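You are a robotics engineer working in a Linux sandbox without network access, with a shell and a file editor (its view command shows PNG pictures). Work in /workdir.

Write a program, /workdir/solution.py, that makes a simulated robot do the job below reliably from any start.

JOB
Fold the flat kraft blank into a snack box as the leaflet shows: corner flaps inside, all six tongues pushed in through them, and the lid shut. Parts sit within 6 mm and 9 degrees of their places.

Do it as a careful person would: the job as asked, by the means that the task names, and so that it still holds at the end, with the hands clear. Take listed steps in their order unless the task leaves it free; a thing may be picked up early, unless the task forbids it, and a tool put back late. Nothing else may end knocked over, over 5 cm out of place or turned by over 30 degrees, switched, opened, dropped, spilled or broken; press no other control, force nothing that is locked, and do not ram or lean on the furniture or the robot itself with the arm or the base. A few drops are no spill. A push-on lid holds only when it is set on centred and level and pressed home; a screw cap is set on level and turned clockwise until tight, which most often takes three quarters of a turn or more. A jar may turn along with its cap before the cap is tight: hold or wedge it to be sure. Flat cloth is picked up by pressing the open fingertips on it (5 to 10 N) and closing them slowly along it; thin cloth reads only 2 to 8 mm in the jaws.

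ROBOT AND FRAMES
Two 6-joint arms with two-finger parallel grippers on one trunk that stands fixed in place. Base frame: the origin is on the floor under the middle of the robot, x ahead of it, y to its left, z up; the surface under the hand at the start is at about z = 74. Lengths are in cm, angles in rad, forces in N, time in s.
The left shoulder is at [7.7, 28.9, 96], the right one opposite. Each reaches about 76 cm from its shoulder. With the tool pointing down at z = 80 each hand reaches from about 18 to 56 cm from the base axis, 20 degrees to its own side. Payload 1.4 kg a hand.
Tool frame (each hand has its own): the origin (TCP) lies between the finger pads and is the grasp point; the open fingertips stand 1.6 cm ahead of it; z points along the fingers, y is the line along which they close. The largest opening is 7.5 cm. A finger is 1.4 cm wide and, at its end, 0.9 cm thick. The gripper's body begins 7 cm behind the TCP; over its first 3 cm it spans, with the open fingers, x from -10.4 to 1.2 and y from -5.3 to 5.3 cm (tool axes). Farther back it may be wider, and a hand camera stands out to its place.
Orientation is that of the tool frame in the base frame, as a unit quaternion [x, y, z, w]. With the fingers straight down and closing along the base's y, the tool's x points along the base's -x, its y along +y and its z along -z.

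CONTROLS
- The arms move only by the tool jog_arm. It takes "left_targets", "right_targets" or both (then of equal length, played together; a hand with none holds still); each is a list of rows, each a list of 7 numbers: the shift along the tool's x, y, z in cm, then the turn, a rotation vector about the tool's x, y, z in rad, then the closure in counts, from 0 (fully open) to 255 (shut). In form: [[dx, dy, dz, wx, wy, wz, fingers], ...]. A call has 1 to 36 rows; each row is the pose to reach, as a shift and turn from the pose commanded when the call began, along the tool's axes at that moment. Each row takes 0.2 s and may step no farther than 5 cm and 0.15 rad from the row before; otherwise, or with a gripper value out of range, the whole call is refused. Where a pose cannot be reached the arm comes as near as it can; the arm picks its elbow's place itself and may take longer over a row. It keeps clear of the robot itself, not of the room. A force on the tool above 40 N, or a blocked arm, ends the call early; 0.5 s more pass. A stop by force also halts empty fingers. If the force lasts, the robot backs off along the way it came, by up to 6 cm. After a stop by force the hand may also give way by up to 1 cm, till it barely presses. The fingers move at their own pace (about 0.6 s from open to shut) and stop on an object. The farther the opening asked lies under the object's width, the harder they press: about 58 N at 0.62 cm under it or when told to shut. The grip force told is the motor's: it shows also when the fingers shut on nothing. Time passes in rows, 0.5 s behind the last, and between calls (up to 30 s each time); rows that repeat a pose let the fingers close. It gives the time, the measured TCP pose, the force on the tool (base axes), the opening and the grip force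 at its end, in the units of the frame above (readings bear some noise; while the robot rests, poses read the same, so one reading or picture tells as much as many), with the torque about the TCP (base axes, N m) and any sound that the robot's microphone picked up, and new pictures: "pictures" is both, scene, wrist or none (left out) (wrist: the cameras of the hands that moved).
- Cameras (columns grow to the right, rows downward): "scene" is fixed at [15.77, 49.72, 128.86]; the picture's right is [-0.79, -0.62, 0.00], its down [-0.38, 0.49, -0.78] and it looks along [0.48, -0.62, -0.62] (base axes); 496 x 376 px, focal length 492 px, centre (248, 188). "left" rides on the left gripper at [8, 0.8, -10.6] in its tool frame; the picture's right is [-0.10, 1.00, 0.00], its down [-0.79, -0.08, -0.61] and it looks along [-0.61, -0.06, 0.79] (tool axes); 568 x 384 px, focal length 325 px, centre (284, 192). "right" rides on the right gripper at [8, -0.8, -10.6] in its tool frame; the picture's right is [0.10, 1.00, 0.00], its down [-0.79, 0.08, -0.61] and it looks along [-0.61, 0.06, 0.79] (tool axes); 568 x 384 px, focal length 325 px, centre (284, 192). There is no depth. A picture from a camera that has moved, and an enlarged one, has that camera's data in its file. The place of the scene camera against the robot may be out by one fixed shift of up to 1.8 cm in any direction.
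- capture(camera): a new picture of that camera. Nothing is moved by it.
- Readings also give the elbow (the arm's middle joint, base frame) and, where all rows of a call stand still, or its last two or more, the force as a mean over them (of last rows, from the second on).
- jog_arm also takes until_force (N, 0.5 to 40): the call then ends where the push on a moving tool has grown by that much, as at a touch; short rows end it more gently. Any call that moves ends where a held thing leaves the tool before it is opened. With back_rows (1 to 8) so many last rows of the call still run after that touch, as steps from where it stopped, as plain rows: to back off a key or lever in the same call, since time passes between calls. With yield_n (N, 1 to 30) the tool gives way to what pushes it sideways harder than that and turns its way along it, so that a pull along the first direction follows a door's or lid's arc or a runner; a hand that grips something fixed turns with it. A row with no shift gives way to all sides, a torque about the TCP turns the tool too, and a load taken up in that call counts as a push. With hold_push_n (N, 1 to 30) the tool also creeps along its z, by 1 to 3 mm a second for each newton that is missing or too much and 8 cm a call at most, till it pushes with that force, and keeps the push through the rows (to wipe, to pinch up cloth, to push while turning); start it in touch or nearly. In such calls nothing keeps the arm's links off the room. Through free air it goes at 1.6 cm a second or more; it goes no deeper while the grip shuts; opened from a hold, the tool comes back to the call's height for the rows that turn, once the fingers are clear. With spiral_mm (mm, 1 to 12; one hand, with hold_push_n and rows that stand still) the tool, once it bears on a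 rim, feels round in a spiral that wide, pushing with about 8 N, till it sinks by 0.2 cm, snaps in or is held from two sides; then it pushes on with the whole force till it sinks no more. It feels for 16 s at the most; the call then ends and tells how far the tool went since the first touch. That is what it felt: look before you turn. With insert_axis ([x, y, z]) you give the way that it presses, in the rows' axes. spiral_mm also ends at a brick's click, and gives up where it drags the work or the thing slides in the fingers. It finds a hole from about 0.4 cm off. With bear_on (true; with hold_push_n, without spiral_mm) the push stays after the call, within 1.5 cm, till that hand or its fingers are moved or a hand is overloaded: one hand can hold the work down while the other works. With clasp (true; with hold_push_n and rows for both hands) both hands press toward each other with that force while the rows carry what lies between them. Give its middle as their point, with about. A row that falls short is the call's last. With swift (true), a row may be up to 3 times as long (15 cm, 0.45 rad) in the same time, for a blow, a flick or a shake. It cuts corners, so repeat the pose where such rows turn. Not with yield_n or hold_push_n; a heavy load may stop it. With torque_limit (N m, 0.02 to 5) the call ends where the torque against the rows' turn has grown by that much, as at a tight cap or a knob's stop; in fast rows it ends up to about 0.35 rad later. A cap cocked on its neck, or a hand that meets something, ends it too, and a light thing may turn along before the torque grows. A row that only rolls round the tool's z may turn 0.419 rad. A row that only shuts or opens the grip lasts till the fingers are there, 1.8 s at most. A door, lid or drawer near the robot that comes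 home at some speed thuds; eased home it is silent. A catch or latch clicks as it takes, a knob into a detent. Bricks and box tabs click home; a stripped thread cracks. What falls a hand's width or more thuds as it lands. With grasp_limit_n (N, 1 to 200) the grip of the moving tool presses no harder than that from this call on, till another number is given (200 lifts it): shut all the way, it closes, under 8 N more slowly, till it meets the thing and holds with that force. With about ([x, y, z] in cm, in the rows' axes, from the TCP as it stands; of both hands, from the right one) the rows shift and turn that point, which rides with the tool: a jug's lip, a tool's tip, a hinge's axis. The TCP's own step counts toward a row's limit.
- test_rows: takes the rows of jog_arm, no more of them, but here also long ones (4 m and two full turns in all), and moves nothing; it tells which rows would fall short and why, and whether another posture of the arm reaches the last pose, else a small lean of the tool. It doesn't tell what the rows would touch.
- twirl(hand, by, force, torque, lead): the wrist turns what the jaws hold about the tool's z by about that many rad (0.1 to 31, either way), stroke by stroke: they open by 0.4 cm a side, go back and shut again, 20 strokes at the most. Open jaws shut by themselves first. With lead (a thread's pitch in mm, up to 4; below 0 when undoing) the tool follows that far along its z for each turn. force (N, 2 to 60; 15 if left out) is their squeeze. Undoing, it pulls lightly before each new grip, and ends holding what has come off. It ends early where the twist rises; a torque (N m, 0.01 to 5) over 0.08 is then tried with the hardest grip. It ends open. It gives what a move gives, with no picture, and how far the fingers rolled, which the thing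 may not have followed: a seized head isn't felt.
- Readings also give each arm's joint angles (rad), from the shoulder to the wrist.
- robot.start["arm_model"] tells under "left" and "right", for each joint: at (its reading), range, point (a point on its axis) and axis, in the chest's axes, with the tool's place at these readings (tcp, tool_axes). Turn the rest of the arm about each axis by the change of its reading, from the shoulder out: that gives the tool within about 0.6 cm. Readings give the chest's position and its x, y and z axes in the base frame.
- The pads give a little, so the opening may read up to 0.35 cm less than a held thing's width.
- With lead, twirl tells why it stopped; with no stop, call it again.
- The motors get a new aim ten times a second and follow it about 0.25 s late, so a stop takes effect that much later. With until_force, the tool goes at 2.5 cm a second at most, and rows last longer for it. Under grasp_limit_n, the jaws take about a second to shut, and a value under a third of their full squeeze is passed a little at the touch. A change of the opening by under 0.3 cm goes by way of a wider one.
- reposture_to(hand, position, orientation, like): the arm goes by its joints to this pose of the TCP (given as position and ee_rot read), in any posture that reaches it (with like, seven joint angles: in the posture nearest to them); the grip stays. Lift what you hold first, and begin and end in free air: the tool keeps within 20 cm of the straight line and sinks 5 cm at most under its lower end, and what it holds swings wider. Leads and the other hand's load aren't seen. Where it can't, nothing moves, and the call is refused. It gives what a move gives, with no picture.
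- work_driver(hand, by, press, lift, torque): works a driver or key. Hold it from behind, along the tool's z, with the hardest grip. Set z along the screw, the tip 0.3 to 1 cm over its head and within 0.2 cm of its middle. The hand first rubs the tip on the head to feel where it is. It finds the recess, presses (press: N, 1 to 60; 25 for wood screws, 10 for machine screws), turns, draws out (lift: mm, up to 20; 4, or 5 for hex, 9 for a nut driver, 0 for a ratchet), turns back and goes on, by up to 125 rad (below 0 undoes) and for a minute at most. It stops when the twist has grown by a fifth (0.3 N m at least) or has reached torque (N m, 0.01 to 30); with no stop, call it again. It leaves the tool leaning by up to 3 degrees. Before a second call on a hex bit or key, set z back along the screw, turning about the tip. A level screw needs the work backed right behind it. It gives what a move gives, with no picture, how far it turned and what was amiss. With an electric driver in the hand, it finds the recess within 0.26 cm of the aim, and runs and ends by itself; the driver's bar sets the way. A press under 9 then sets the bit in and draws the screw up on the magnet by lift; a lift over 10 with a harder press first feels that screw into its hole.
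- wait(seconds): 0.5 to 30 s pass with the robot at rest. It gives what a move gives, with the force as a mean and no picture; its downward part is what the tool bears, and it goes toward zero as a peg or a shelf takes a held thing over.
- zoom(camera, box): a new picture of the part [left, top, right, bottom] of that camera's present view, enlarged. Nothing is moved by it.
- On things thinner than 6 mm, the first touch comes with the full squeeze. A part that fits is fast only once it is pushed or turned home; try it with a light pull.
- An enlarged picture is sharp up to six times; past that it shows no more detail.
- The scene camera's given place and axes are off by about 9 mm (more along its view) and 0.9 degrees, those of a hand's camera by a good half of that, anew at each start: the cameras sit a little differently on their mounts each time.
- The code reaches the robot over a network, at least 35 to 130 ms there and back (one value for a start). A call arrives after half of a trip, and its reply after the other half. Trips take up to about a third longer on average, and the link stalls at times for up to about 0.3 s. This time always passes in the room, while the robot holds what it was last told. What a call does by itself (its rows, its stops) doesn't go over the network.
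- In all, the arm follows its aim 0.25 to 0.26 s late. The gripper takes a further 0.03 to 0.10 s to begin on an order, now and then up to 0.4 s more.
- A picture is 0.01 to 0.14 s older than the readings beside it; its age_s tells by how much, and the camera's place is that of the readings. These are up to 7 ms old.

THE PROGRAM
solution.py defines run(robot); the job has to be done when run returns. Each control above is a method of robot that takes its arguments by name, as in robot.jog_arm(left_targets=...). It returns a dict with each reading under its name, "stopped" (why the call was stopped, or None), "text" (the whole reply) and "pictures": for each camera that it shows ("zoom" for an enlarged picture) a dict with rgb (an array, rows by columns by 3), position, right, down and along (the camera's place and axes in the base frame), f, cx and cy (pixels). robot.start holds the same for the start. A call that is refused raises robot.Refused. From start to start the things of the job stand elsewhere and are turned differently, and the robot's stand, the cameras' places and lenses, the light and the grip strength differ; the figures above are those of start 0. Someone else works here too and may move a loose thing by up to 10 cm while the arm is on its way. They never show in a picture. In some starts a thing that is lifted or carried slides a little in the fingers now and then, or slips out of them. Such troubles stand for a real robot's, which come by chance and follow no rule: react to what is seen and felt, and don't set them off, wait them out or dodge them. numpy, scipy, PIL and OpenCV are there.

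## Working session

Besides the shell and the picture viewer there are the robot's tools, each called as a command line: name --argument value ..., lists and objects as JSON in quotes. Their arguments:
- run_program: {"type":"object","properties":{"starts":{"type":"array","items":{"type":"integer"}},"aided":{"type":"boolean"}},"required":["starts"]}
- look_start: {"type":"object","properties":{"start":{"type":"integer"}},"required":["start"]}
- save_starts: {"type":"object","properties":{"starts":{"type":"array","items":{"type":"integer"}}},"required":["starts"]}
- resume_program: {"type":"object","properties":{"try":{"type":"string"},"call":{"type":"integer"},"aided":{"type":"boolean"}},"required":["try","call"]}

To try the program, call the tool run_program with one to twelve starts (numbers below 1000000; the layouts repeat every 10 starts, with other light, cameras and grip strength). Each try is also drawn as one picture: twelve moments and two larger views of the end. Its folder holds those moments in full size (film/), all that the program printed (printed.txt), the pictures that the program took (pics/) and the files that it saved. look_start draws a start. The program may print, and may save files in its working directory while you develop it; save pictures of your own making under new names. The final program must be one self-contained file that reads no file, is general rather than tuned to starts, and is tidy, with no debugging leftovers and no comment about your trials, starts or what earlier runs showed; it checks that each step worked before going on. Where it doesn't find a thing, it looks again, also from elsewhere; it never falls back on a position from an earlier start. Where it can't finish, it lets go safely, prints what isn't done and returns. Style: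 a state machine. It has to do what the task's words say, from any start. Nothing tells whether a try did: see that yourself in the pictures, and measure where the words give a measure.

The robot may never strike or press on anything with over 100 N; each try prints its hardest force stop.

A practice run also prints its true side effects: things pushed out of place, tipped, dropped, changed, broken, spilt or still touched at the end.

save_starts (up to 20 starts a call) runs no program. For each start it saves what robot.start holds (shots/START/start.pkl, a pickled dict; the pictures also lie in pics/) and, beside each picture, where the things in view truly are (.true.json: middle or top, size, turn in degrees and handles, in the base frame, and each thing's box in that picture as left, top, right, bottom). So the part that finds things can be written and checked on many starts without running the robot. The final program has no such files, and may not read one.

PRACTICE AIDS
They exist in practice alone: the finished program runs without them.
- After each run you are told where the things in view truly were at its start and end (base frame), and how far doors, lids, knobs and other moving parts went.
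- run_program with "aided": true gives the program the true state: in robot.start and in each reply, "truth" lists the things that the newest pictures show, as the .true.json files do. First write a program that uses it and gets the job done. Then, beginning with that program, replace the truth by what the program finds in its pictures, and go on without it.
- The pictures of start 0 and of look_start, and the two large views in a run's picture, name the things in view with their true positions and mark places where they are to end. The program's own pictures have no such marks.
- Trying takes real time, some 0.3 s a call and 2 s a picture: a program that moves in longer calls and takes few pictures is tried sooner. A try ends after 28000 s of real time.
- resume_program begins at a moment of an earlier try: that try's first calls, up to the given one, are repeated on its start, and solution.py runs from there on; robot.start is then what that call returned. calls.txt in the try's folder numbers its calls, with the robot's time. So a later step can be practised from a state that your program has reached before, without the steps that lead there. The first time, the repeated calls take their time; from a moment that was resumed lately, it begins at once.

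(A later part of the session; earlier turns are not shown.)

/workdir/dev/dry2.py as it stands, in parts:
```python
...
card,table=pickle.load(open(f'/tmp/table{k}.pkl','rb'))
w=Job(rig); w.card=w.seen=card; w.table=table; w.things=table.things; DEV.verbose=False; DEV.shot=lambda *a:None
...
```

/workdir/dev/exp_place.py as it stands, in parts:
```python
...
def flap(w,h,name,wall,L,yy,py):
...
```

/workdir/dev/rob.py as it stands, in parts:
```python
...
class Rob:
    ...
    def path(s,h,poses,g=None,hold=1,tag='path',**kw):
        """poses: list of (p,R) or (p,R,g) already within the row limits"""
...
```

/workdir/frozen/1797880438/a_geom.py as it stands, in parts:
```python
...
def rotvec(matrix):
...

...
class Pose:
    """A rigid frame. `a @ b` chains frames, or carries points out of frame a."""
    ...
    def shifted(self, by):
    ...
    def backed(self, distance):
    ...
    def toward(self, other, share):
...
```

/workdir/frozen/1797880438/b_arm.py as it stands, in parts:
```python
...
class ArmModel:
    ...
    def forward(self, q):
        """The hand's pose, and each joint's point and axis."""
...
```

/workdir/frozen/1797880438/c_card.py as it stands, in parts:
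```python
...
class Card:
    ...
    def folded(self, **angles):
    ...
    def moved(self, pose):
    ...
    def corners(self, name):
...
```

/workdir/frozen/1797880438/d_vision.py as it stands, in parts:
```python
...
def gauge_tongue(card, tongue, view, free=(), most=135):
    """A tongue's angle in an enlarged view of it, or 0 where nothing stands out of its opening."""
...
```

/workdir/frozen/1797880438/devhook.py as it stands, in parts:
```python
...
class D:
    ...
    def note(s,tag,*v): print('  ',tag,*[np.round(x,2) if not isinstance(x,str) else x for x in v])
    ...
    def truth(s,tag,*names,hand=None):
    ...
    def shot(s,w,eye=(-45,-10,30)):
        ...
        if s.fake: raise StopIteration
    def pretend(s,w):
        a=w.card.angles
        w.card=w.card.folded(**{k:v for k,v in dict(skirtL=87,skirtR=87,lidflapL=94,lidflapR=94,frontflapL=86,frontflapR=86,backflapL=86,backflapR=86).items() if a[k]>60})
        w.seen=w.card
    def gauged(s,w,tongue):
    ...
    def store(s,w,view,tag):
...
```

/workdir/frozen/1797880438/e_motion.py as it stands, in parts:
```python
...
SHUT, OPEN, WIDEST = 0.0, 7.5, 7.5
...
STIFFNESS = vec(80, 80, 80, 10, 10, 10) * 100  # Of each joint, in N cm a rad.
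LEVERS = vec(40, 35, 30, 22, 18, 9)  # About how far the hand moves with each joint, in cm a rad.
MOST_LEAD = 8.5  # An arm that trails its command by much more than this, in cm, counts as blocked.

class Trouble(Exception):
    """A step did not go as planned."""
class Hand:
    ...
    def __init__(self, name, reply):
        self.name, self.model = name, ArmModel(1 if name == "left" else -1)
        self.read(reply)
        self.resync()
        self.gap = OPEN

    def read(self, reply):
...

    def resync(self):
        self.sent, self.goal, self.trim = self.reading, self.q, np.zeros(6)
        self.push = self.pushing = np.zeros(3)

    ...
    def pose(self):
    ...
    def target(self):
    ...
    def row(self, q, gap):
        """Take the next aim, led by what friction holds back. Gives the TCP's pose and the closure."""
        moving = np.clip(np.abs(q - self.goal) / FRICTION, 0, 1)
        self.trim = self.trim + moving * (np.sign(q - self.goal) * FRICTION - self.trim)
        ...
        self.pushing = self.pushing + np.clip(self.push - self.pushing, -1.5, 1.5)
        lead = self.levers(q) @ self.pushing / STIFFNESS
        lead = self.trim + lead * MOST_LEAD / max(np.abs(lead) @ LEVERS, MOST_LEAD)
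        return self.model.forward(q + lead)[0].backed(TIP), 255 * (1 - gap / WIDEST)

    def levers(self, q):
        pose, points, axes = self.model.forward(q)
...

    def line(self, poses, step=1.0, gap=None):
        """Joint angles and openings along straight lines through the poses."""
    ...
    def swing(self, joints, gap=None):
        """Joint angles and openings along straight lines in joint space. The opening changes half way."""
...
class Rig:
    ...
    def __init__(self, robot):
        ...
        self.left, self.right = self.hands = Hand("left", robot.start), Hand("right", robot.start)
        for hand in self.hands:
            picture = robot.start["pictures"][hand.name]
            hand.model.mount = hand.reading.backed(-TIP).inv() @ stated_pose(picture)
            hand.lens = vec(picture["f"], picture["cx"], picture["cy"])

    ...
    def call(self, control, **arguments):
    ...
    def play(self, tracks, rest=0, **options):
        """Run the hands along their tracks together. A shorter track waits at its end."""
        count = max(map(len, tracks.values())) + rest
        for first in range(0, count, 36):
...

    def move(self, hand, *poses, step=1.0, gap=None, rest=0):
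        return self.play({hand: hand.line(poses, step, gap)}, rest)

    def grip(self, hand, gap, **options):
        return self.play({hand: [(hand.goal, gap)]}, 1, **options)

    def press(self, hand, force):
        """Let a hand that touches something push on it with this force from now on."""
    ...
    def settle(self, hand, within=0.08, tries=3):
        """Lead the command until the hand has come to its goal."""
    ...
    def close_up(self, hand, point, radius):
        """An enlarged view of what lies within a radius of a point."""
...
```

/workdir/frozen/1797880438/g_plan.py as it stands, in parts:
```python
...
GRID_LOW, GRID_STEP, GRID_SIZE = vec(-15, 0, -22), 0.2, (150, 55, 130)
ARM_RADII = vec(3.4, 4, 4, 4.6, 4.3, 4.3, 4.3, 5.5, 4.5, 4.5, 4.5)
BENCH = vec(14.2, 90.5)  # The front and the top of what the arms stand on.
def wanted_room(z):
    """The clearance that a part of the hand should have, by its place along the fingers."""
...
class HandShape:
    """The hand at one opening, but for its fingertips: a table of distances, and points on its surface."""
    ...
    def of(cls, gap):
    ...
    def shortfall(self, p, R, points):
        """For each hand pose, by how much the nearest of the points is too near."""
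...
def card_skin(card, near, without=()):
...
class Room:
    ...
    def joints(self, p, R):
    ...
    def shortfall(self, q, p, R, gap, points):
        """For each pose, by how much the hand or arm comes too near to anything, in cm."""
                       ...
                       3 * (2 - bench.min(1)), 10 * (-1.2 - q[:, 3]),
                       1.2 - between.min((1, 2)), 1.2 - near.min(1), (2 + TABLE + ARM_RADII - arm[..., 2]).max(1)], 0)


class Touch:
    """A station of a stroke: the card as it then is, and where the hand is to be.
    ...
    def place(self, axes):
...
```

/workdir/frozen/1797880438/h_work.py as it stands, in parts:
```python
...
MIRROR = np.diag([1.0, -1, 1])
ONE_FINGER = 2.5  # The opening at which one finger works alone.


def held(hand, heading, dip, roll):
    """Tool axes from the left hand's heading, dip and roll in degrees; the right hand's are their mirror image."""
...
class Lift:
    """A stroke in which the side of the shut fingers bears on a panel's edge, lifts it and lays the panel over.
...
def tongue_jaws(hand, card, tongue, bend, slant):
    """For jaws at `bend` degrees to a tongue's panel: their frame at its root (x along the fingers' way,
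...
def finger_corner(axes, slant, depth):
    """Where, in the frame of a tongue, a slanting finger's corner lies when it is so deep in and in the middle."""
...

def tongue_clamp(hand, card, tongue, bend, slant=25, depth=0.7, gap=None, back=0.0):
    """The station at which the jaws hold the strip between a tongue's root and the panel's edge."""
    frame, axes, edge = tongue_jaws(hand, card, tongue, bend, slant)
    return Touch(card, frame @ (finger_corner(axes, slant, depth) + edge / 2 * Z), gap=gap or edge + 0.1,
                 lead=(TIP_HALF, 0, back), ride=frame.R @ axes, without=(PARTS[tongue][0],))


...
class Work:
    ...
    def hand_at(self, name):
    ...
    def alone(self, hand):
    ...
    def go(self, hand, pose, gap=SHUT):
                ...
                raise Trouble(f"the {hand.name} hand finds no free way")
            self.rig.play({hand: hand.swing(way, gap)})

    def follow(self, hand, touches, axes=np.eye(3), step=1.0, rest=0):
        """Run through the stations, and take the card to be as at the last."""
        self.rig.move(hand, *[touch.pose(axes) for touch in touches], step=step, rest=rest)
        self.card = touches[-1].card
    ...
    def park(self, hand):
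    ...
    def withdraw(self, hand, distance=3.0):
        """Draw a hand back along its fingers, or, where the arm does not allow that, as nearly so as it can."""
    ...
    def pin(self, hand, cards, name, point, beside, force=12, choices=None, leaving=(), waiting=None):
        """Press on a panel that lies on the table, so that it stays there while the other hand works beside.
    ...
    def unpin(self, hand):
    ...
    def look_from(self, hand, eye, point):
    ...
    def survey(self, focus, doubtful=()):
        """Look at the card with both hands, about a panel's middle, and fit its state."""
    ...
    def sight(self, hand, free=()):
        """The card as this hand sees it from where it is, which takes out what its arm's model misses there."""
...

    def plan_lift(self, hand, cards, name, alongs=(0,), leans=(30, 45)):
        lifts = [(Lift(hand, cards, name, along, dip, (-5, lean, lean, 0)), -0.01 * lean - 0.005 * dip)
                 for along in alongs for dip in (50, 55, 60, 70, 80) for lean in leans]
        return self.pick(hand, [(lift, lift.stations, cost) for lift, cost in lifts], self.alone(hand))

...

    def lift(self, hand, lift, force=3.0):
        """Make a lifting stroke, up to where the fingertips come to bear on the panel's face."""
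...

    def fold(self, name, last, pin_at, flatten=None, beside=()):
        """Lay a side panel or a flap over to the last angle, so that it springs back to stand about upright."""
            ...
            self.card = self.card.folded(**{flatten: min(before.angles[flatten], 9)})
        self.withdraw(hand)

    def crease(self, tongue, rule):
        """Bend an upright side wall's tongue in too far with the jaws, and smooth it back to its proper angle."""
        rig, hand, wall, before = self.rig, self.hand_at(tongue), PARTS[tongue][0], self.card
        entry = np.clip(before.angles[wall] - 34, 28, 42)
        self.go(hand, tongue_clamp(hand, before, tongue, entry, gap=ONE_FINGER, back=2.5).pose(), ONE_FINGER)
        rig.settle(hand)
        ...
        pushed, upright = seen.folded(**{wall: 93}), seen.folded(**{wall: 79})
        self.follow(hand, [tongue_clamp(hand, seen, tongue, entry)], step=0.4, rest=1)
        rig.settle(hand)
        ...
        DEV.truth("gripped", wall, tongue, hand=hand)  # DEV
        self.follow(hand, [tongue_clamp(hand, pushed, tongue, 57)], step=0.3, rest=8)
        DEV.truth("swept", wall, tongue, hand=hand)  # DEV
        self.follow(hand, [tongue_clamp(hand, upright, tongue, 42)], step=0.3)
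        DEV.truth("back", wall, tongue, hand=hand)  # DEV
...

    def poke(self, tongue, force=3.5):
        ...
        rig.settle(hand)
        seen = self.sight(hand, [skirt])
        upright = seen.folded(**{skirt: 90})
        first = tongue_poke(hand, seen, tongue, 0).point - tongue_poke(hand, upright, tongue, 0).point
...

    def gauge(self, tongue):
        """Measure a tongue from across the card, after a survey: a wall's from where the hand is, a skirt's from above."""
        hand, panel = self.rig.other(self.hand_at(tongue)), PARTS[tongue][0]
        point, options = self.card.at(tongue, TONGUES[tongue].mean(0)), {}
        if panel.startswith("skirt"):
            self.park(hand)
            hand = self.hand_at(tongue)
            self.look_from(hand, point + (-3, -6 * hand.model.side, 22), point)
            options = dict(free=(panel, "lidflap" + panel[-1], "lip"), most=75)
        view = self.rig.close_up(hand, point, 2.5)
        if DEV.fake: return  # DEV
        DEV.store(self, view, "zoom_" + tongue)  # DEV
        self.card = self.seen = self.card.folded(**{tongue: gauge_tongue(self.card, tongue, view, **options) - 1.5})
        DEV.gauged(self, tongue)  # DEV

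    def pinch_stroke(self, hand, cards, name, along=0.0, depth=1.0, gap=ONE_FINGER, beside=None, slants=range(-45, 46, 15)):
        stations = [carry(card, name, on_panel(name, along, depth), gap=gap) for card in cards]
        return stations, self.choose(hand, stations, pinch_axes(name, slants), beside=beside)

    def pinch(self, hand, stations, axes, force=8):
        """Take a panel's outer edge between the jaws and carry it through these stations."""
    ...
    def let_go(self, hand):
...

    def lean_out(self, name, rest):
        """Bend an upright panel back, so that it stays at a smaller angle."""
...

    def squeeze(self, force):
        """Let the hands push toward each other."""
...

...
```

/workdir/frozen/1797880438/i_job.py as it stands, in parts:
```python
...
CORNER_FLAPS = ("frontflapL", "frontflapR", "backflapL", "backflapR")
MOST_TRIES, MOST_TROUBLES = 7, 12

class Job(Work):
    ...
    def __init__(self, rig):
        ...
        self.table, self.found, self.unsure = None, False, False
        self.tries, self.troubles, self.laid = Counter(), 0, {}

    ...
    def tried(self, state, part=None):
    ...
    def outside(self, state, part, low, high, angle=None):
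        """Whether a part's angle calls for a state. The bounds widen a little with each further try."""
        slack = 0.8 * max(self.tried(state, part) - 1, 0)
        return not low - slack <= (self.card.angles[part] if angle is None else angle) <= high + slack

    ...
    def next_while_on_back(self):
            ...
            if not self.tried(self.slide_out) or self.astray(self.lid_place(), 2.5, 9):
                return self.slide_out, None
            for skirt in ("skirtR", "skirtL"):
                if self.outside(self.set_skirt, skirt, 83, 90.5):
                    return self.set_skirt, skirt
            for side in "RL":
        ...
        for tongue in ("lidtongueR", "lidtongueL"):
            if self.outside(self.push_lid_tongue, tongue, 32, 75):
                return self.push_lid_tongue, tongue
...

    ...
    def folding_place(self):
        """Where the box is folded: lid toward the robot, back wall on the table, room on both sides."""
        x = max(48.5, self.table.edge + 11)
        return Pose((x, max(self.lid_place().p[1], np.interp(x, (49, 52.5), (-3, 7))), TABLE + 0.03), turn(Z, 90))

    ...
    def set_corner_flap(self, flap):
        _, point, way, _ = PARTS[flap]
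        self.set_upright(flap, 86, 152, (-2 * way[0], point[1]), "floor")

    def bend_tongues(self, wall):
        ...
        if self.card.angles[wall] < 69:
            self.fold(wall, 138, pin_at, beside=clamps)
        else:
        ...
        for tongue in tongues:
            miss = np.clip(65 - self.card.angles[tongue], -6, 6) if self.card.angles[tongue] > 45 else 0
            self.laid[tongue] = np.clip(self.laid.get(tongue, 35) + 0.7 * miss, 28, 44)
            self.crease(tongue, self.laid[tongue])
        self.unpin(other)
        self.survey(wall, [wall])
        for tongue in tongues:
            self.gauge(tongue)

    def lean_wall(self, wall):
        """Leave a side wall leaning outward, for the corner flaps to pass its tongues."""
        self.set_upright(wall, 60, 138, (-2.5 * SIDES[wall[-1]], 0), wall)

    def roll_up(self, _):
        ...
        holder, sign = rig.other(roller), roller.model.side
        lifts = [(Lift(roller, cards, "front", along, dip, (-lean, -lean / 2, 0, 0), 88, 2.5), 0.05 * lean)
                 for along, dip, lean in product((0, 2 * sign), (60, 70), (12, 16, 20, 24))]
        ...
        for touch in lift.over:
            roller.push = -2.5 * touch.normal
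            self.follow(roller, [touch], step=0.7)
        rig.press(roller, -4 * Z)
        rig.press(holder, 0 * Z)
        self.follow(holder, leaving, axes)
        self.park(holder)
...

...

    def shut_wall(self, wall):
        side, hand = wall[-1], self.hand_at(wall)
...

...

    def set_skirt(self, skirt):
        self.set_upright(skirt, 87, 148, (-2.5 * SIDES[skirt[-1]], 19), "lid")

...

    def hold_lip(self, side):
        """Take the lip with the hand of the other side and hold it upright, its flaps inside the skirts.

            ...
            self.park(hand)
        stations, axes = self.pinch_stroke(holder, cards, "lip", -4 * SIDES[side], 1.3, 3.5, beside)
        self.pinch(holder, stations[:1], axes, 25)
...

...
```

```bash
cd /workdir; sed -n 60,257p src/d_vision.py
```

```text
        pixels, seen = self.project(points)
        du, dv = np.moveaxis(self.project(points + 0.05 * ways)[0] - pixels, -1, 0)
        u, v = np.moveaxis(np.clip(pixels + 0.5, 0, self.size - 1).astype(int), -1, 0)
        field = self.edge_field(blur)[v, u]
        value = (field[..., 0] * (du * du - dv * dv) + field[..., 1] * 2 * du * dv) / (du * du + dv * dv + 1e-9)
        return ((value - toll) * (self.inside(pixels, seen) & ~self.dark[v, u])).sum(-1)

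    def align(self, card, reach=60):
        """Turn and shift the camera so that the card's lines lie roughly on those of the picture."""
        half = reach // 2
        field = cv2.resize(self.edge_field(1.5), None, fx=0.5, fy=0.5, interpolation=cv2.INTER_AREA)
        shape, field = field.shape, np.pad(field, ((half, half), (half, half), (0, 0)))
        _, _, pixels, along, seen = self.lines(card)
        angle, best = np.arctan2(along[:, 1], along[:, 0]), (-np.inf,)
        for roll in np.radians(np.arange(-7.5, 7.6, 1.5)):
            for scale in (0.94, 0.97, 1, 1.03, 1.06):
                moved = (pixels - self.centre) @ rot(Z * roll)[:2, :2].T * scale + self.centre
                ok = self.inside(moved, seen)
                cells, twice = (moved[ok] / 2).astype(int), 2 * (angle[ok] + roll)
                stencil = np.zeros(shape, "f4")
                np.add.at(stencil, (cells[:, 1], cells[:, 0]), np.c_[np.cos(twice), np.sin(twice)])
                _, score, _, (u, v) = cv2.minMaxLoc(cv2.matchTemplate(field, stencil, cv2.TM_CCORR))
                best = max(best, (score, roll, scale, 2 * (u - half), 2 * (v - half)))
        _, roll, scale, du, dv = best
        self.pose = self.pose @ Pose(R=rot(vec(dv / self.f, -du / self.f, -roll)))
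        self.pose = self.prior = self.pose.backed(np.median(seen[:, 2]) * (1 / scale - 1))

    def match(self, card, reach):
        """Look across each line of the card for the picture's edge, within reach pixels."""
        lines = self.lines(card)
        index, points, pixels, along, seen = (item[self.inside(lines[2], lines[4])] for item in lines)
        if not len(index):
            return None
        across, steps = np.c_[-along[:, 1], along[:, 0]], np.arange(-reach - 4, reach + 4.01, 0.5)
        rays = pixels[:, None] + steps[:, None] * across[:, None]
        profile = sum(self.read(self.tone, rays + k * along[:, None]) for k in (-1.5, 0, 1.5)) / 3
        dark = self.read(self.dark.astype("f4"), rays) > 0.5
        step = 2 * np.linalg.norm(gaussian_filter1d(profile, 1.6, axis=1, order=1), axis=2)
        groove = 12 * gaussian_filter1d(profile.mean(2), 2.4, axis=1, order=2)
        strength = np.where(card.free_edges()[index, None], step, groove)
        before, at, after, steps = strength[:, :-2], strength[:, 1:-1], strength[:, 2:], steps[1:-1]
        peak = (at > before) & (at >= after) & (at > 0.008) & ~dark[:, 1:-1] & (np.abs(steps) <= reach)
        trust = np.where(peak, at / (np.abs(at) + 0.03), 0)
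        pick = np.arange(len(index)), (trust * np.exp(-0.85 * (steps / reach) ** 2)).argmax(1)
        bend = np.minimum(before[pick] - 2 * at[pick] + after[pick], -1e-9)
        offset = steps[pick[1]] + 0.5 * np.clip(0.5 * (before[pick] - after[pick]) / bend, -0.5, 0.5)
        slope = np.c_[across, -(across * seen[:, :2]).sum(1) / seen[:, 2]] * self.f / seen[:, 2:]
        return dict(index=index, points=points, slope=slope @ self.pose.R.T, offset=offset, trust=trust[pick],
                    open=~dark[:, dark.shape[1] // 2], scale=self.f / seen[:, 2])


class Fit:
    """Fits the card's pose and creases, and the cameras' poses, to the edges in some views.

    Each is held to its first value within a spread: cm and degrees for poses, degrees for creases."""

    def __init__(self, card, views, pose_spread, crease_spread, view_spread, reaches=(10, 7, 5, 3, 3, 2)):
        self.prior, self.card, self.views = card, card, [copy(view) for view in views]
        in_radians = vec(1, 1, 1, *np.radians([1, 1, 1]))
        spread = np.r_[vec(*pose_spread) * in_radians, np.radians([crease_spread.get(n, 0) for n in NAMES]),
                       np.tile(vec(*view_spread) * in_radians, len(views))]
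        self.weight = 1 / np.maximum(spread, 1e-5) ** 2
        for reach in reaches:
            self.step(reach)
        self.matches = [view.match(self.card, 2) for view in self.views]

    def drift(self):
        def apart(now, then):
            return np.r_[now.p - then.p, rotvec(now.R @ then.R.T)]
        return np.concatenate([apart(self.card.pose, self.prior.pose),
                               np.radians([self.card.angles[n] - self.prior.angles[n] for n in NAMES])]
                              + [apart(view.pose, view.prior) for view in self.views])

    def step(self, reach):
        card, first = self.card, 6 + len(NAMES)
        pivots, axes = (np.array([card.creases[name][k] for name in NAMES]) for k in (0, 1))
        blocks = [np.zeros((0, len(self.weight) + 3))]
        for k, view in enumerate(self.views):
            found = view.match(card, reach)
            if found is None:
                continue
            slope, points = found["slope"], found["points"]
            rows = np.zeros((len(slope), len(self.weight)))
            rows[:, :6] = np.c_[slope, np.cross(points - card.pose.p, slope)]
            rows[:, 6:first] = ((np.cross(points, slope) @ axes.T - slope @ np.cross(axes, pivots).T)
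                                * MOVED_BY[EDGE_PART[found["index"]]])
            rows[:, first + 6 * k:first + 6 * k + 6] = -np.c_[slope, np.cross(points - view.pose.p, slope)]
            noise = np.hypot(max(0.35 * reach, 0.6), 0.025 * found["scale"])
            blocks.append(np.c_[rows, found["offset"], found["trust"], noise])
        table = np.vstack(blocks)
        rows, (offset, trust, noise) = table[:, :-3], table[:, -3:].T
        drift, change = self.drift(), np.zeros(len(self.weight))
        for _ in range(5):
            weight = 0.25 * trust / (noise ** 2 + 2 * (offset - rows @ change) ** 2)
            self.information = rows.T @ (rows * weight[:, None]) + np.diag(self.weight)
            change = np.linalg.solve(self.information, rows.T @ (weight * offset) - self.weight * drift)
        self.card = Card(Pose(card.pose.p + change[:3], rot(change[3:6]) @ card.pose.R),
                         {n: card.angles[n] + np.degrees(d) for n, d in zip(NAMES, change[6:first])})
        for view, d in zip(self.views, change[first:].reshape(-1, 6)):
            view.pose = Pose(view.pose.p + d[:3], rot(d[3:]) @ view.pose.R)

    def support(self, names=NAMES):
        """How many of the edge points of these parts lie on an edge, and how many are in open view."""
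        hits = shown = 0
        for found in filter(None, self.matches):
            mine = np.isin(EDGE_PART[found["index"]], [NAMES.index(name) for name in names]) & found["open"]
            hits += np.sum(mine & (found["trust"] > 0) & (np.abs(found["offset"]) < 0.8 + 0.03 * found["scale"]))
            shown += np.sum(mine)
        return int(hits), int(shown)

    def merit(self):
        hits, shown = self.support()
        return hits - 0.6 * shown

    def share(self, names=NAMES):
        hits, shown = self.support(names)
        return hits / shown if shown else 0.0


def scan_crease(card, name, views):
    """The card with one crease at the angle that the pictures bear out best. The lid may droop over the table's edge."""
    mine = MOVED_BY[EDGE_PART, NAMES.index(name)] > 0

    def score(folded):
        points, ways = (item[mine] for item in folded.edge_points())
        shown = [~folded.hides(view.pose.p, points) for view in views]
        return sum(view.agreement(points[k], ways[k], 1.5, 0.15) for view, k in zip(views, shown))

    return max((card.folded(**{name: angle}) for angle in range(-16 * (name == "lid"), 135, 2)), key=score)


def search_table(card, views, reach, swing, count=4):
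    """The likeliest places of the card within a reach in cm and a swing in degrees of where it was."""
    points, ways = card.edge_points()
    middle, steps = points.mean(0), np.arange(-reach, reach + 0.1, 0.7)
    shifts = np.stack(np.meshgrid(steps, steps, [0]), -1).reshape(-1, 3)
    shown = [np.flatnonzero(~card.hides(view.pose.p, points))[::4] for view in views]
    turns = [hinge(middle, Z, angle) for angle in np.arange(-swing, swing + 1, 3)]
    scores = np.array([sum(view.agreement(way @ points[k] + shifts[:, None], ways[k] @ way.R.T, 4, 0.03)
                           for view, k in zip(views, shown)) for way in turns])
    peaks = np.argwhere(scores == maximum_filter(scores.reshape(len(turns), len(steps), -1), 5).reshape(scores.shape))
    peaks = peaks[np.argsort(-scores[tuple(peaks.T)])[:count]]
    return [card.moved(turns[i].shifted(shifts[j]) @ card.pose) for i, j in peaks]


def find_card(card, view, swing):
    """The card, anywhere round where it is expected, in a view whose camera is only roughly known."""
    guesses = search_table(card, [view], 18, swing)
    return max((Fit(guess, [view], (2, 2, 0, 0, 0, 6), {}, (0.7, 0.7, 1, 1, 1, 1)) for guess in guesses), key=Fit.merit)


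def mend(fit, refine, doubtful, others=()):
    """Try other angles for the doubtful creases, and for those of the others that the pictures do not bear out."""
    for name in NAMES[1:]:
        hits, shown = fit.support([name])
        if name in doubtful or (name in others and shown >= 10 and hits < 0.8 * shown):
            other = scan_crease(fit.card, name, fit.views)
            if abs(other.angles[name] - fit.card.angles[name]) > 2:
                other = refine(other)
                fit = other if other.merit() > fit.merit() + 8 * (name not in doubtful) else fit
    return fit


def recognise(card, views, doubtful, others):
    """Fit the card to some views, starting from how it is expected to be."""
    spread = (0.5, 0.5, 0.1, 2, 2, 3) if card.upright() else (0.5, 0.5, 0.03, 0.3, 0.3, 3)

    def refine(guess):
        return Fit(guess, views, spread, dict.fromkeys(PANELS[1:], 4), np.repeat((0.03, 0.1), 3))

    best = refine(card)
    if best.share() > 0.6:
        best = mend(best, refine, doubtful, others)
    if best.share() < 0.85:
        guesses = [best] + [refine(guess) for guess in search_table(card, views, 12, 36)]
        best = mend(max(guesses, key=Fit.merit), refine, doubtful, others)
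    return best


def gauge_tongue(card, tongue, view, free=(), most=135):
    """A tongue's angle in an enlarged view of it, or 0 where nothing stands out of its opening."""
    view.align(card)
    fit = Fit(card, [view], STILL, dict.fromkeys(free, 3), (0.3, 0.3, 0.3, 1, 1, 1), (20, 14, 10, 7, 5))
    card, view = fit.card, fit.views[0]
    outline = np.pad(TONGUES[tongue], ((0, 0), (0, 1)))
    rim = view.project(card.frames[PARTS[tongue][0]] @ outline)[0]
    view.dark = view.dark | (cv2.polylines(np.zeros(view.dark.shape, "u1"), [rim.astype("i4")], True, 1, 16) > 0)
    view.fields = {}
    ways = np.repeat(np.diff(outline, axis=0), 5, 0)
    points = np.repeat(outline[:-1], 5, 0) + ways * np.resize(np.arange(0.1, 1, 0.2), len(ways))[:, None]
    angles, scores = np.arange(10, most), []
    for angle in angles:
        folded = card.folded(**{tongue: angle})
        frame = folded.frames[tongue]
        shown = ~folded.hides(view.pose.p, frame @ points, 0)
        scores.append(view.agreement((frame @ points)[shown], ways[shown] @ frame.R.T, 3, 0.05))
    DEV.note("gauge", tongue, angles[np.argmax(scores)], max(scores))  # DEV
    return angles[np.argmax(scores)] if max(scores) > 4 else 0
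```

```bash
cd /workdir; cat > /tmp/e1.py <<'EOF'
import sys; sys.path.insert(0,'dev'); from ed import sub
# ---- fix 1, 2
sub('e','''MOST_LEAD = 8.5  # An arm that trails its command by much more than this, in cm, counts as blocked.''',
'''MOST_LEAD = vec(8, 0.12)  # An arm that trails its command by much more, in cm or in rad at a joint, counts as blocked.''')
sub('e','''        self.resync()
        self.gap = OPEN
''','''        self.halt(self.reading)
        self.gap = OPEN
''')
sub('e','''    def resync(self):
        self.sent, self.goal, self.trim = self.reading, self.q, np.zeros(6)
''','''    def halt(self, sent):
        """Give up the present goal and take up from where the hand is. The robot holds the pose `sent`."""
        self.sent, self.goal, self.trim = sent, self.q, np.zeros(6)
''')
sub('e','''        lead = self.levers(q) @ self.pushing / STIFFNESS
        lead = self.trim + lead * MOST_LEAD / max(np.abs(lead) @ LEVERS, MOST_LEAD)
        return self.model.forward(q + lead)[0].backed(TIP), 255 * (1 - gap / WIDEST)
''','''        levers = self.levers(q)
        lead = levers @ self.pushing / STIFFNESS
        lead = lead / max(1, *(np.linalg.norm(lead @ levers), np.abs(lead).max()) / MOST_LEAD)
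        return self.model.forward(q + self.trim + lead)[0].backed(TIP), int(round(255 * (1 - gap / WIDEST)))
''')
sub('e','''            for hand in self.hands:
                hand.resync()
            raise Trouble(f"a call was refused''','''            for hand in self.hands:
                hand.halt(hand.sent)
            raise Trouble(f"a call was refused''')
s=open('src/e_motion.py').read()
a=s.index('        count = max(map(len, tracks.values())) + rest'); b=s.index('    def move(self, hand')
s=s[:a]+'''        rows = [[(hand.sent, None) for hand in tracks]]
        for k in range(max(map(len, tracks.values())) + rest):
            steps = [(last, *hand.row(*track[min(k, len(track) - 1)]))
                     for (last, _), (hand, track) in zip(rows[-1], tracks.items())]
            count = 1 + int(np.max([last.gap(pose) / LONGEST_ROW for last, pose, _ in steps]))
            rows += [[(last.toward(pose, (n + 1) / count), closure) for last, pose, closure in steps] for n in range(count)]
        for first in range(1, len(rows), 36):
            aims = dict(zip(tracks, zip(*rows[first:first + 36])))
            reply = self.call("jog_arm", **{hand.name + "_targets": hand.targets(aims[hand]) for hand in aims}, **options)
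            for hand in aims:
                hand.sent = aims[hand][-1][0]
            if reply["stopped"] or "out of reach" in reply["text"]:
                for hand in self.hands if reply["stopped"] else tracks:
                    hand.halt(hand.reading)
                raise Trouble(f"a move ended early: {reply['stopped'] or reply['text']}")

'''+s[b:]
open('src/e_motion.py','w').write(s)
sub('e','''    def levers(self, q):''','''    def targets(self, aims):
        """The rows of one call, from the TCP's poses and closures."""
        shifts = [(self.sent.inv() @ pose, closure) for pose, closure in aims]
        return [[*map(float, shift.p), *map(float, rotvec(shift.R)), closure] for shift, closure in shifts]

    def levers(self, q):''')
sub('e','''MOST_LEAD = vec''','''LONGEST_ROW = vec(4.7, 0.143)  # In cm and in rad.
MOST_LEAD = vec''')
sub('e','''        return self.play({hand: hand.line(poses, step, gap)}, rest)''','''        self.play({hand: hand.line(poses, step, gap)}, rest)''')
sub('e','''        return self.play({hand: [(hand.goal, gap)]}, 1, **options)''','''        self.play({hand: [(hand.goal, gap)]}, 1, **options)''')
sub('h','''            self.rig.play({hand: hand.swing(way, gap)})
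''','''            self.rig.play({hand: hand.swing(way, gap)})
        if np.linalg.norm(hand.pose.p - pose.p) > 2:
            hand.halt(hand.reading)
            raise Trouble(f"the {hand.name} hand did not get where it was sent")
''')
# ---- fix 3
sub('g','ARM_RADII = vec(3.4, 4, 4, 4.6, 4.3, 4.3, 4.3, 5.5, 4.5, 4.5, 4.5)','ARM_RADII = vec(3.4, 4, 4, 4.6, 4.3, 4.3, 4.3, 7, 4.5, 4.5, 4.5)')
sub('g','1.2 - between.min((1, 2))','2.2 - between.min((1, 2))')
# ---- fix 4
sub('d','def gauge_tongue(card, tongue, view, free=(), most=135):','def gauge_tongue(card, tongue, view, free, most):')
sub('h','''def tongue_clamp(hand, card, tongue, bend, slant=25, depth=0.7, gap=None, back=0.0):
    """The station at which the jaws hold the strip between a tongue's root and the panel's edge."""
    frame, axes, edge = tongue_jaws(hand, card, tongue, bend, slant)
    return Touch(card, frame @ (finger_corner(axes, slant, depth) + edge / 2 * Z), gap=gap or edge + 0.1,
''','''def tongue_clamp(hand, card, tongue, bend, hold=HOLDS[0], slant=25, gap=None, back=0.0):
    """The station at which the jaws hold the strip between a tongue's root and the panel's edge."""
    frame, axes, edge = tongue_jaws(hand, card, tongue, bend, slant)
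    return Touch(card, frame @ (finger_corner(axes, slant, hold[0]) + (0, hold[1], edge / 2)), gap=gap or edge + 0.1,
''')
sub('h','''ONE_FINGER = 2.5  # The opening at which one finger works alone.
''','''ONE_FINGER = 2.5  # The opening at which one finger works alone.
# How deep a finger goes in over a wall's tongue, and how far beside its middle, from one try to the next.
HOLDS = ((0.7, 0), (0.55, 0), (0.6, 0.2), (0.6, -0.2), (0.45, 0))
''')
sub('h','def crease(self, tongue, rule):','def crease(self, tongue, hold, rule):')
sub('h','tongue_clamp(hand, before, tongue, entry, gap=ONE_FINGER, back=2.5)','tongue_clamp(hand, before, tongue, entry, hold, gap=ONE_FINGER, back=2.5)')
sub('h','tongue_clamp(hand, seen, tongue, entry)]','tongue_clamp(hand, seen, tongue, entry, hold)]')
sub('h','tongue_clamp(hand, pushed, tongue, 57)]','tongue_clamp(hand, pushed, tongue, 57, hold)]')
sub('h','tongue_clamp(hand, upright, tongue, 42)]','tongue_clamp(hand, upright, tongue, 42, hold)]')
s=open('src/h_work.py').read()
a=s.index('    def gauge(self, tongue):'); b=s.index('    def pinch_stroke(')
s=s[:a]+'''    def gauge(self, tongue):
        """Measure a tongue: a wall's slantwise from across the card, a skirt's from above."""
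        hand, panel = self.hand_at(tongue), PARTS[tongue][0]
        if panel.startswith("skirt"):
            eye, free, most = (-3, -6 * hand.model.side, 22), (panel, "lidflap" + panel[-1], "lip"), 75
        else:
            hand, eye, free, most = self.rig.other(hand), (-12, -20 * hand.model.side, 15), (), 100
        point = self.card.at(tongue, TONGUES[tongue].mean(0))
        self.park(self.rig.other(hand))
        self.look_from(hand, point + eye, point)
        view = self.rig.close_up(hand, point, 2.5)
        if DEV.fake: return  # DEV
        DEV.store(self, view, "zoom_" + tongue)  # DEV
        self.card = self.seen = self.card.folded(**{tongue: gauge_tongue(self.card, tongue, view, free, most) - 1.5})
        DEV.gauged(self, tongue)  # DEV

'''+s[b:]
# ---- fix 7
a=s.index('    def fold(self, name'); b=s.index('    def crease(')
s=s[:a]+'''    def fold(self, name, last, rest, base, pin_at, beside=()):
        """With its base pinned, lay a side panel or a flap over to the last angle, so that it springs back to rest."""
        hand = self.hand_at(name)
        other, before = self.rig.other(hand), self.card
        flat = before.folded(**{base: 0})
        cards = [flat.folded(**{name: angle}) for angle in np.linspace(flat.angles[name], last, 17)]
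        lift = self.plan_lift(hand, cards, name, 0.4 * name.startswith("lidflap"))
        self.pin(other, [flat, cards[-1]], base, pin_at,
                 [(touch.pose(), touch.gap) for touch in lift.stations + list(beside)])
        self.lift(hand, lift, 3 * (flat.angles[name] < 45))
        self.follow(hand, lift.over[1:], step=0.8, rest=1)
        self.rig.settle(hand)
        DEV.truth("over", name); DEV.shot(self)  # DEV
        self.rig.call("wait", seconds=4)
        self.follow(hand, [touch for touch in lift.over[::-1] if touch.card.angles[name] > rest - 8])
        self.card = before.folded(**{name: rest, base: min(before.angles[base], 9)})
        self.withdraw(hand)

'''+s[b:]
a=s.index('    def lean_out(self, name'); b=s.index('    def squeeze(')
s=s[:a]+'''    def lean_out(self, name, last, rest, base, pin_at):
        """With its base pinned, bend an upright panel back to the last angle, so that it springs forward to rest."""
        hand, before = self.hand_at(name), self.card
        cards = [before.folded(**{name: angle, base: 0}) for angle in np.linspace(before.angles[name], last, 5)]
        stations, axes = self.pinch_stroke(hand, cards, name, beside=self.alone(hand))
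        self.pin(self.rig.other(hand), cards[:1], base, pin_at, [(touch.pose(axes), touch.gap) for touch in stations[::4]])
        self.pinch(hand, *self.pinch_stroke(hand, cards, name))
        DEV.truth("leant", name)  # DEV
        self.rig.call("wait", seconds=2)
        self.let_go(hand)
        self.card = before.folded(**{name: rest})

'''+s[b:]
open('src/h_work.py','w').write(s)
sub('h','''    def plan_lift(self, hand, cards, name, alongs=(0,), leans=(30, 45)):
        lifts = [(Lift(hand, cards, name, along, dip, (-5, lean, lean, 0)), -0.01 * lean - 0.005 * dip)
                 for along in alongs for dip in (50, 55, 60, 70, 80) for lean in leans]''','''    def plan_lift(self, hand, cards, name, along):
        lifts = [(Lift(hand, cards, name, along, dip, (-5, lean, lean, 0)), -0.01 * lean - 0.005 * dip)
                 for dip in (50, 55, 60, 70, 80) for lean in (30, 45)]''')
sub('h','def lift(self, hand, lift, force=3.0):','def lift(self, hand, lift, force):')
# ---- fix 8
sub('h','''        seen = self.sight(hand, [skirt])
        upright''','''        seen = self.sight(hand, [skirt, "lip"])
        if seen.angles["lip"] < 78:
            raise Trouble("the lip is not held upright")
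        upright''')
sub('i','''-4 * SIDES[side], 1.3, 3.5, beside)''','''-4 * SIDES[side], 1.3, 5.5 if tilt else 3.5, beside)''')
sub('i','MOST_TRIES, MOST_TROUBLES = 7, 12','MOST_TRIES, MOST_TROUBLES = 9, 14')
sub('i','slack = 0.8 * max(','slack = 0.5 * max(')
sub('i','self.tries, self.troubles, self.laid = Counter(), 0, {}','self.tries, self.troubles, self.aims = Counter(), 0, {}')
sub('i','''if self.outside(self.push_lid_tongue, tongue, 32, 75):''','''if self.outside(self.push_lid_tongue, tongue, 28, 75):''')
sub('i','''        x = max(48.5, self.table.edge + 11)
''','''        x = max(self.table.edge + 11, np.clip(self.table.edge + 13.8, 48.5, 52))
''')
sub('i','''        self.set_upright(flap, 86, 152, (-2 * way[0], point[1]), "floor")''','''        self.set_upright(flap, 86, (152, 81), PARTS[flap][0], (-2 * way[0], max(point[1], -7.6)), "floor")''')
sub('i','''            self.fold(wall, 138, pin_at, beside=clamps)''','''            self.fold(wall, 138, 77, "floor", pin_at, clamps)''')
sub('i','''            miss = np.clip(65 - self.card.angles[tongue], -6, 6) if self.card.angles[tongue] > 45 else 0
            self.laid[tongue] = np.clip(self.laid.get(tongue, 35) + 0.7 * miss, 28, 44)
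            self.crease(tongue, self.laid[tongue])
''','''            miss = np.clip(65 - self.card.angles[tongue], -6, 6) if self.card.angles[tongue] > 45 else 0
            self.aims[tongue] = np.clip(self.aims.get(tongue, 37) + 0.7 * miss, 28, 44)
            hold = HOLDS[self.tries["crease", tongue] % len(HOLDS)]
            hold = DEV.hold(tongue, hold, self.tries["crease", tongue])  # DEV
            self.tries["crease", tongue] += 1
            self.crease(tongue, hold, self.aims[tongue])
''')
sub('i','''        self.set_upright(wall, 60, 138, (-2.5 * SIDES[wall[-1]], 0), wall)''','''        self.set_upright(wall, 60, (125, 47), "floor", (-2.5 * SIDES[wall[-1]], 0), wall)''')
s=open('src/i_job.py').read()
a=s.index('    def set_skirt(self'); b=s.index('    def hold_lip(')
s=s[:a]+'''    def tuck_flaps(self, _):
        """Pinch each front flap against its side wall: the tongue drags it inward as it goes in."""
        for side in SIDES:
            hand = self.hand_at(side)
            self.park(self.rig.other(hand))
            self.pinch(hand, *self.pinch_stroke(hand, [self.card], "wall" + side, -1.5, 1.2, 4.5), 12)
            DEV.truth("tucked", "wall" + side, "frontflap" + side, "backflap" + side); DEV.shot(self)  # DEV
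            self.let_go(hand)
        self.survey("lid", ["wallL", "wallR"])

    def set_skirt(self, skirt):
        """Once the lip's flap stands beside the skirt, the lip is pinned flat to keep that flap out of the way."""
        base, y = ("lip", 25.3) if self.card.angles["lidflap" + skirt[-1]] > 45 else ("lid", 19)
        self.set_upright(skirt, 87, (148, 84), base, (-2.5 * SIDES[skirt[-1]], y), "lid")

    def set_lid_flap(self, flap):
        self.set_upright(flap, 94, (165, 91), "lip", (-2 * SIDES[flap[-1]], 25.3), "lid")

    def set_upright(self, name, rest, first_aims, base, pin_at, focus):
        """Lay a panel over, or bend it back, so that it stays at the rest angle.

        The first aims tell how far to go in each case. Each miss corrects the aim for the next try."""
        back = bool(self.card.angles[name] > rest)
        aim = self.aims.get((name, back), first_aims[back])
        (self.lean_out if back else self.fold)(name, aim, rest, base, pin_at)
        self.unpin(self.rig.other(self.hand_at(name)))
        self.survey(focus, [name, "lip" if focus == "lid" else "front"])
        if self.card.angles[name] > 40:
            self.aims[name, back] = min(aim + np.clip(rest - self.card.angles[name], -10, 10) / (1 if back else 0.8), 174)

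'''+s[b:]
open('src/i_job.py','w').write(s)
sub('i','''                return self.slide_out, None
''','''                return self.slide_out, None
            if self.tried(self.tuck_flaps) < self.tried(self.slide_out):
                return self.tuck_flaps, None
''')
# ---- fix 5
sub('i','(-lean, -lean / 2, 0, 0), 88, 2.5)','(-lean, -lean / 2, 0, 0), 88, 1.5)')
sub('i','''            roller.push = -2.5 * touch.normal
            self.follow(roller, [touch], step=0.7)
        rig.press(roller, -4 * Z)
        rig.press(holder, 0 * Z)
''','''            roller.push = -(2.5 + 3.5 * touch.normal[2] ** 2) * touch.normal
            self.follow(roller, [touch], step=0.7)
            DEV.note("roll", touch.card.angles["floor"], roller.pose.p - roller.target.p)  # DEV
        rig.press(roller, 2 * back - 6 * Z)
        rig.press(roller, -4 * Z)
        DEV.note("rolled", roller.pose.p - roller.target.p, holder.pose.p - holder.target.p)  # DEV
        DEV.truth("rolled", "floor", "front", "wallL", "wallR")  # DEV
        if roller.pose.p[2] > roller.target.p[2] + 0.6:
            roller.push = 0 * Z
            self.follow(roller, lift.over[::-1], step=0.7)
            self.worked.update(("floor", "front"))
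            self.card = card.folded(floor=35, front=35)
            raise Trouble("the floor does not come upright")
        rig.press(holder, 0 * Z)
''')
sub('i','''        self.withdraw(hand)
        self.unpin(rig.other(hand))
        self.survey("front",''','''        self.withdraw(hand)
        self.shove(rig.other(hand))
        self.unpin(rig.other(hand))
        self.survey("front",''')
sub('i','''    def shut_wall(self, wall):''','''    def shove(self, hand):
        """With the hand that bears on it, slide the box in from the table's edge, over which its lid would tip it."""
        room = self.card.pose.p[0] - self.table.edge
        if room < 13.3:
            before = hand.pose.p
            hand.push = X - 4 * Z
            self.rig.move(hand, hand.target.shifted((15 - room) * X), step=0.4, rest=2)
            DEV.note("shoved", hand.pose.p - before, hand.pose.p - hand.target.p)  # DEV
            DEV.truth("shoved", "floor", "front", "wallL", "wallR")  # DEV
            self.card = self.card.moved(self.card.pose.shifted((hand.pose.p - before)[0] * X))

    def shut_wall(self, wall):''')
sub('v','''    def pretend(s,w):''','''    holds=None
    def hold(s,tongue,hold,k):
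        if s.holds and k==0: hold=s.holds[np.random.default_rng().integers(len(s.holds))]
        print('   HOLD',tongue,hold,k); return hold
    def pretend(s,w):''')
EOF
python3 /tmp/e1.py && grep -n "resync\|laid\|\.play(.*)\[" src/*.py dev/*.py | head -20; cat dev/dry2.py | head -40
```

```text
"""Dry-run the state machine on a layout with its real calibration and table.  usage: dry2.py LAYOUT [statements]"""
import sys,os; sys.path.insert(0,'/workdir/dev'); os.makedirs('/tmp/dry',exist_ok=True); os.chdir('/tmp/dry')
from xp import *
k=int(sys.argv[1]); robot=FakeRobot()
o=start(f'069_start1{k}',48,robot); rig=o['rig']; rig.robot=robot
card,table=pickle.load(open(f'/tmp/table{k}.pkl','rb'))
w=Job(rig); w.card=w.seen=card; w.table=table; w.things=table.things; DEV.verbose=False; DEV.shot=lambda *a:None
exec('\n'.join(sys.argv[2:]))
print('goal',w.folding_place().p,w.lid_place().p)
try: print(w.run())
except StopIteration: pass
print('rows',robot.rows)
if DEV.shots: sheet(DEV.shots,3)
```

```bash
cd /workdir; cat > /tmp/e2.py <<'EOF'
import sys; sys.path.insert(0,'dev'); from ed import sub
sub('h','''        if np.linalg.norm(hand.pose.p - pose.p) > 2:
''','''        if np.linalg.norm(hand.pose.p - pose.p) > 1: DEV.note("LAG", hand.pose.p - pose.p)  # DEV
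        if np.linalg.norm(hand.pose.p - pose.p) > 2:
''')
EOF
python3 /tmp/e2.py; ls /tmp/table*.pkl | wc -l; (time python3 dev/dry2.py 4 > /tmp/d4.txt 2>&1) 2>&1 | grep real & (time python3 dev/dry2.py 5 > /tmp/d5.txt 2>&1) 2>&1 | grep real; wait; grep -v "edge\|begun\|risen\|poke\|roll \|HOLD" /tmp/d4.txt | cut -c1-150; echo; grep -v "edge\|begun\|risen\|poke\|roll \|HOLD\|STATE" /tmp/d5.txt | cut -c1-150
```

```text
9
real	0m30.916s
real	0m31.130s
goal [52.    5.57 74.03] [68.   -0.7  74.03]
STATE 0 place  t=0 cpu=1
   drag right wallL 19 -10.4
STATE 0 set_corner_flap frontflapL t=2 cpu=2
STATE 0 set_corner_flap frontflapR t=3 cpu=3
STATE 0 set_corner_flap backflapL t=4 cpu=4
STATE 0 set_corner_flap backflapR t=5 cpu=5
STATE 0 bend_tongues wallR t=6 cpu=6
STATE 0 lean_wall wallR t=9 cpu=9
STATE 0 bend_tongues wallL t=9 cpu=9
STATE 0 lean_wall wallL t=12 cpu=12
STATE 0 roll_up  t=13 cpu=13
   rolled [0. 0. 0.] [0. 0. 0.]
   shoved [ 4.  0. -0.] [0. 0. 0.]
STATE 0 shut_wall wallR t=18 cpu=18
STATE 0 slide_out  t=19 cpu=19
STATE 0 tuck_flaps  t=20 cpu=20
   choose R (0, 30, 0) 2.2/0.7
   choose L (0, 30, 0) 2.2/0.7
STATE 0 set_skirt skirtR t=21 cpu=21
STATE 0 set_skirt skirtL t=22 cpu=22
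STATE 0 set_lid_flap lidflapR t=23 cpu=23
STATE 0 set_lid_flap lidflapL t=24 cpu=24
STATE 0 push_lid_tongue lidtongueR t=26 cpu=25
STATE 0 push_lid_tongue lidtongueL t=27 cpu=27
STATE 0 stand_up  t=28 cpu=28
   choose L (-3, 40, -4) 3.3/0.9
STATE 0 shut_lid  t=29 cpu=29
STATE 0 press_lip  t=30 cpu=30
None
rows 3586

goal [50.8   2.14 74.03] [64.   -3.   74.03]
   drag right wallL 19 -9.6
   rolled [0. 0. 0.] [0. 0. 0.]
   choose R (0, 30, 0) 2.2/0.7
   choose L (0, 30, 0) 2.2/0.7
   choose R (-65, 62, 0) 2.3/0.6
   choose L (-1, 44, 36) 5.1/1.5
None
rows 3515
```

```bash
cd /workdir; cat > /tmp/t1.py <<'EOF'
import g_plan as G, h_work as H
def why(w,hand,touches,axes,beside=None):
    room=w.room(hand,beside)
    for t in touches:
        p,R=t.place(axes[None]); q=room.joints(p,R)
        pts=G.card_skin(t.card,p[0],t.without); sh=G.HandShape.of(t.gap)
        l=[sh.shortfall(p,R,pts[k:k+1])[0] for k in range(len(pts))]; k=int(np.argmax(l))
        heights = p[:, 2:] + R[:, 2] @ sh.corners.T - TABLE
        print('  all %.1f card %.1f'%(room.shortfall(q,p,R,t.gap,pts)[0],l[k]),'at',np.round(t.card.pose.inv()@pts[k],1),'tool',np.round(Pose(p[0],R[0]).inv()@pts[k],1),'things %.1f'%sh.shortfall(p,R,room.things)[0],'table %.1f'%(G.wanted_room(sh.corners[:,2])-heights).max(),np.round(q[0],2))
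old=Job.pinch_stroke
def ps(w,hand,cards,name,*a,**k):
    st,ax=old(w,hand,cards,name,*a,**k)
    if w.card.angles['floor']>70 and (name.startswith('wall') or len(cards)>10): print(name); why(w,hand,st[::3],ax)
    return st,ax
Job.pinch_stroke=ps
EOF
python3 dev/dry2.py 5 "exec(open('/tmp/t1.py').read())" 2>&1 | grep -A7 "^wall\|^skirt" | grep -v STATE | cut -c1-170
```

```text
wallL
  all 0.7 card 0.7 at [-4.4 12.  11.4] tool [-3.   2.5 -3.1] things -4.6 table -2.3 [ 0.51  0.62  2.07 -0.47  1.98  0.32]
   choose L (0, 30, 0) 2.2/0.7
wallR
  all 0.7 card 0.7 at [ 3.4 12.  11.4] tool [-3.  -3.5 -3.1] things -4.6 table -2.3 [ 0.67  0.68  1.93 -0.4   2.12  0.39]
   edge 3 0.0 0.0
   begun 0.0 0.0
   risen 0.0 0.0
   edge 3 0.0 0.0
--
skirtR
  all -0.4 card -0.4 at [ 7.1 20.3  2.8] tool [ 1.5 -0.6 -3. ] things -5.9 table -1.5 [ 0.65  0.68  1.93 -0.08  1.93  0.57]
  all -0.4 card -0.4 at [ 7.1 20.3  2.8] tool [ 1.5 -0.6 -3. ] things -3.5 table -6.3 [0.69 0.77 1.41 0.75 1.78 0.97]
  all -0.4 card -0.4 at [ 7.1 20.3  2.8] tool [ 1.5 -0.6 -3. ] things -3.1 table -9.7 [0.62 0.95 0.98 1.21 1.47 1.21]
  all -0.4 card -0.4 at [ 7.1 20.3  2.8] tool [ 1.5 -0.6 -3. ] things -3.1 table -10.3 [0.52 0.95 1.06 1.23 1.09 1.36]
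  all -0.4 card -0.4 at [ 7.1 20.3  2.8] tool [ 1.5 -0.6 -3. ] things -4.2 table -6.7 [0.41 0.8  1.56 0.82 0.69 1.54]
   choose R (-65, 62, 0) 2.3/0.6
```

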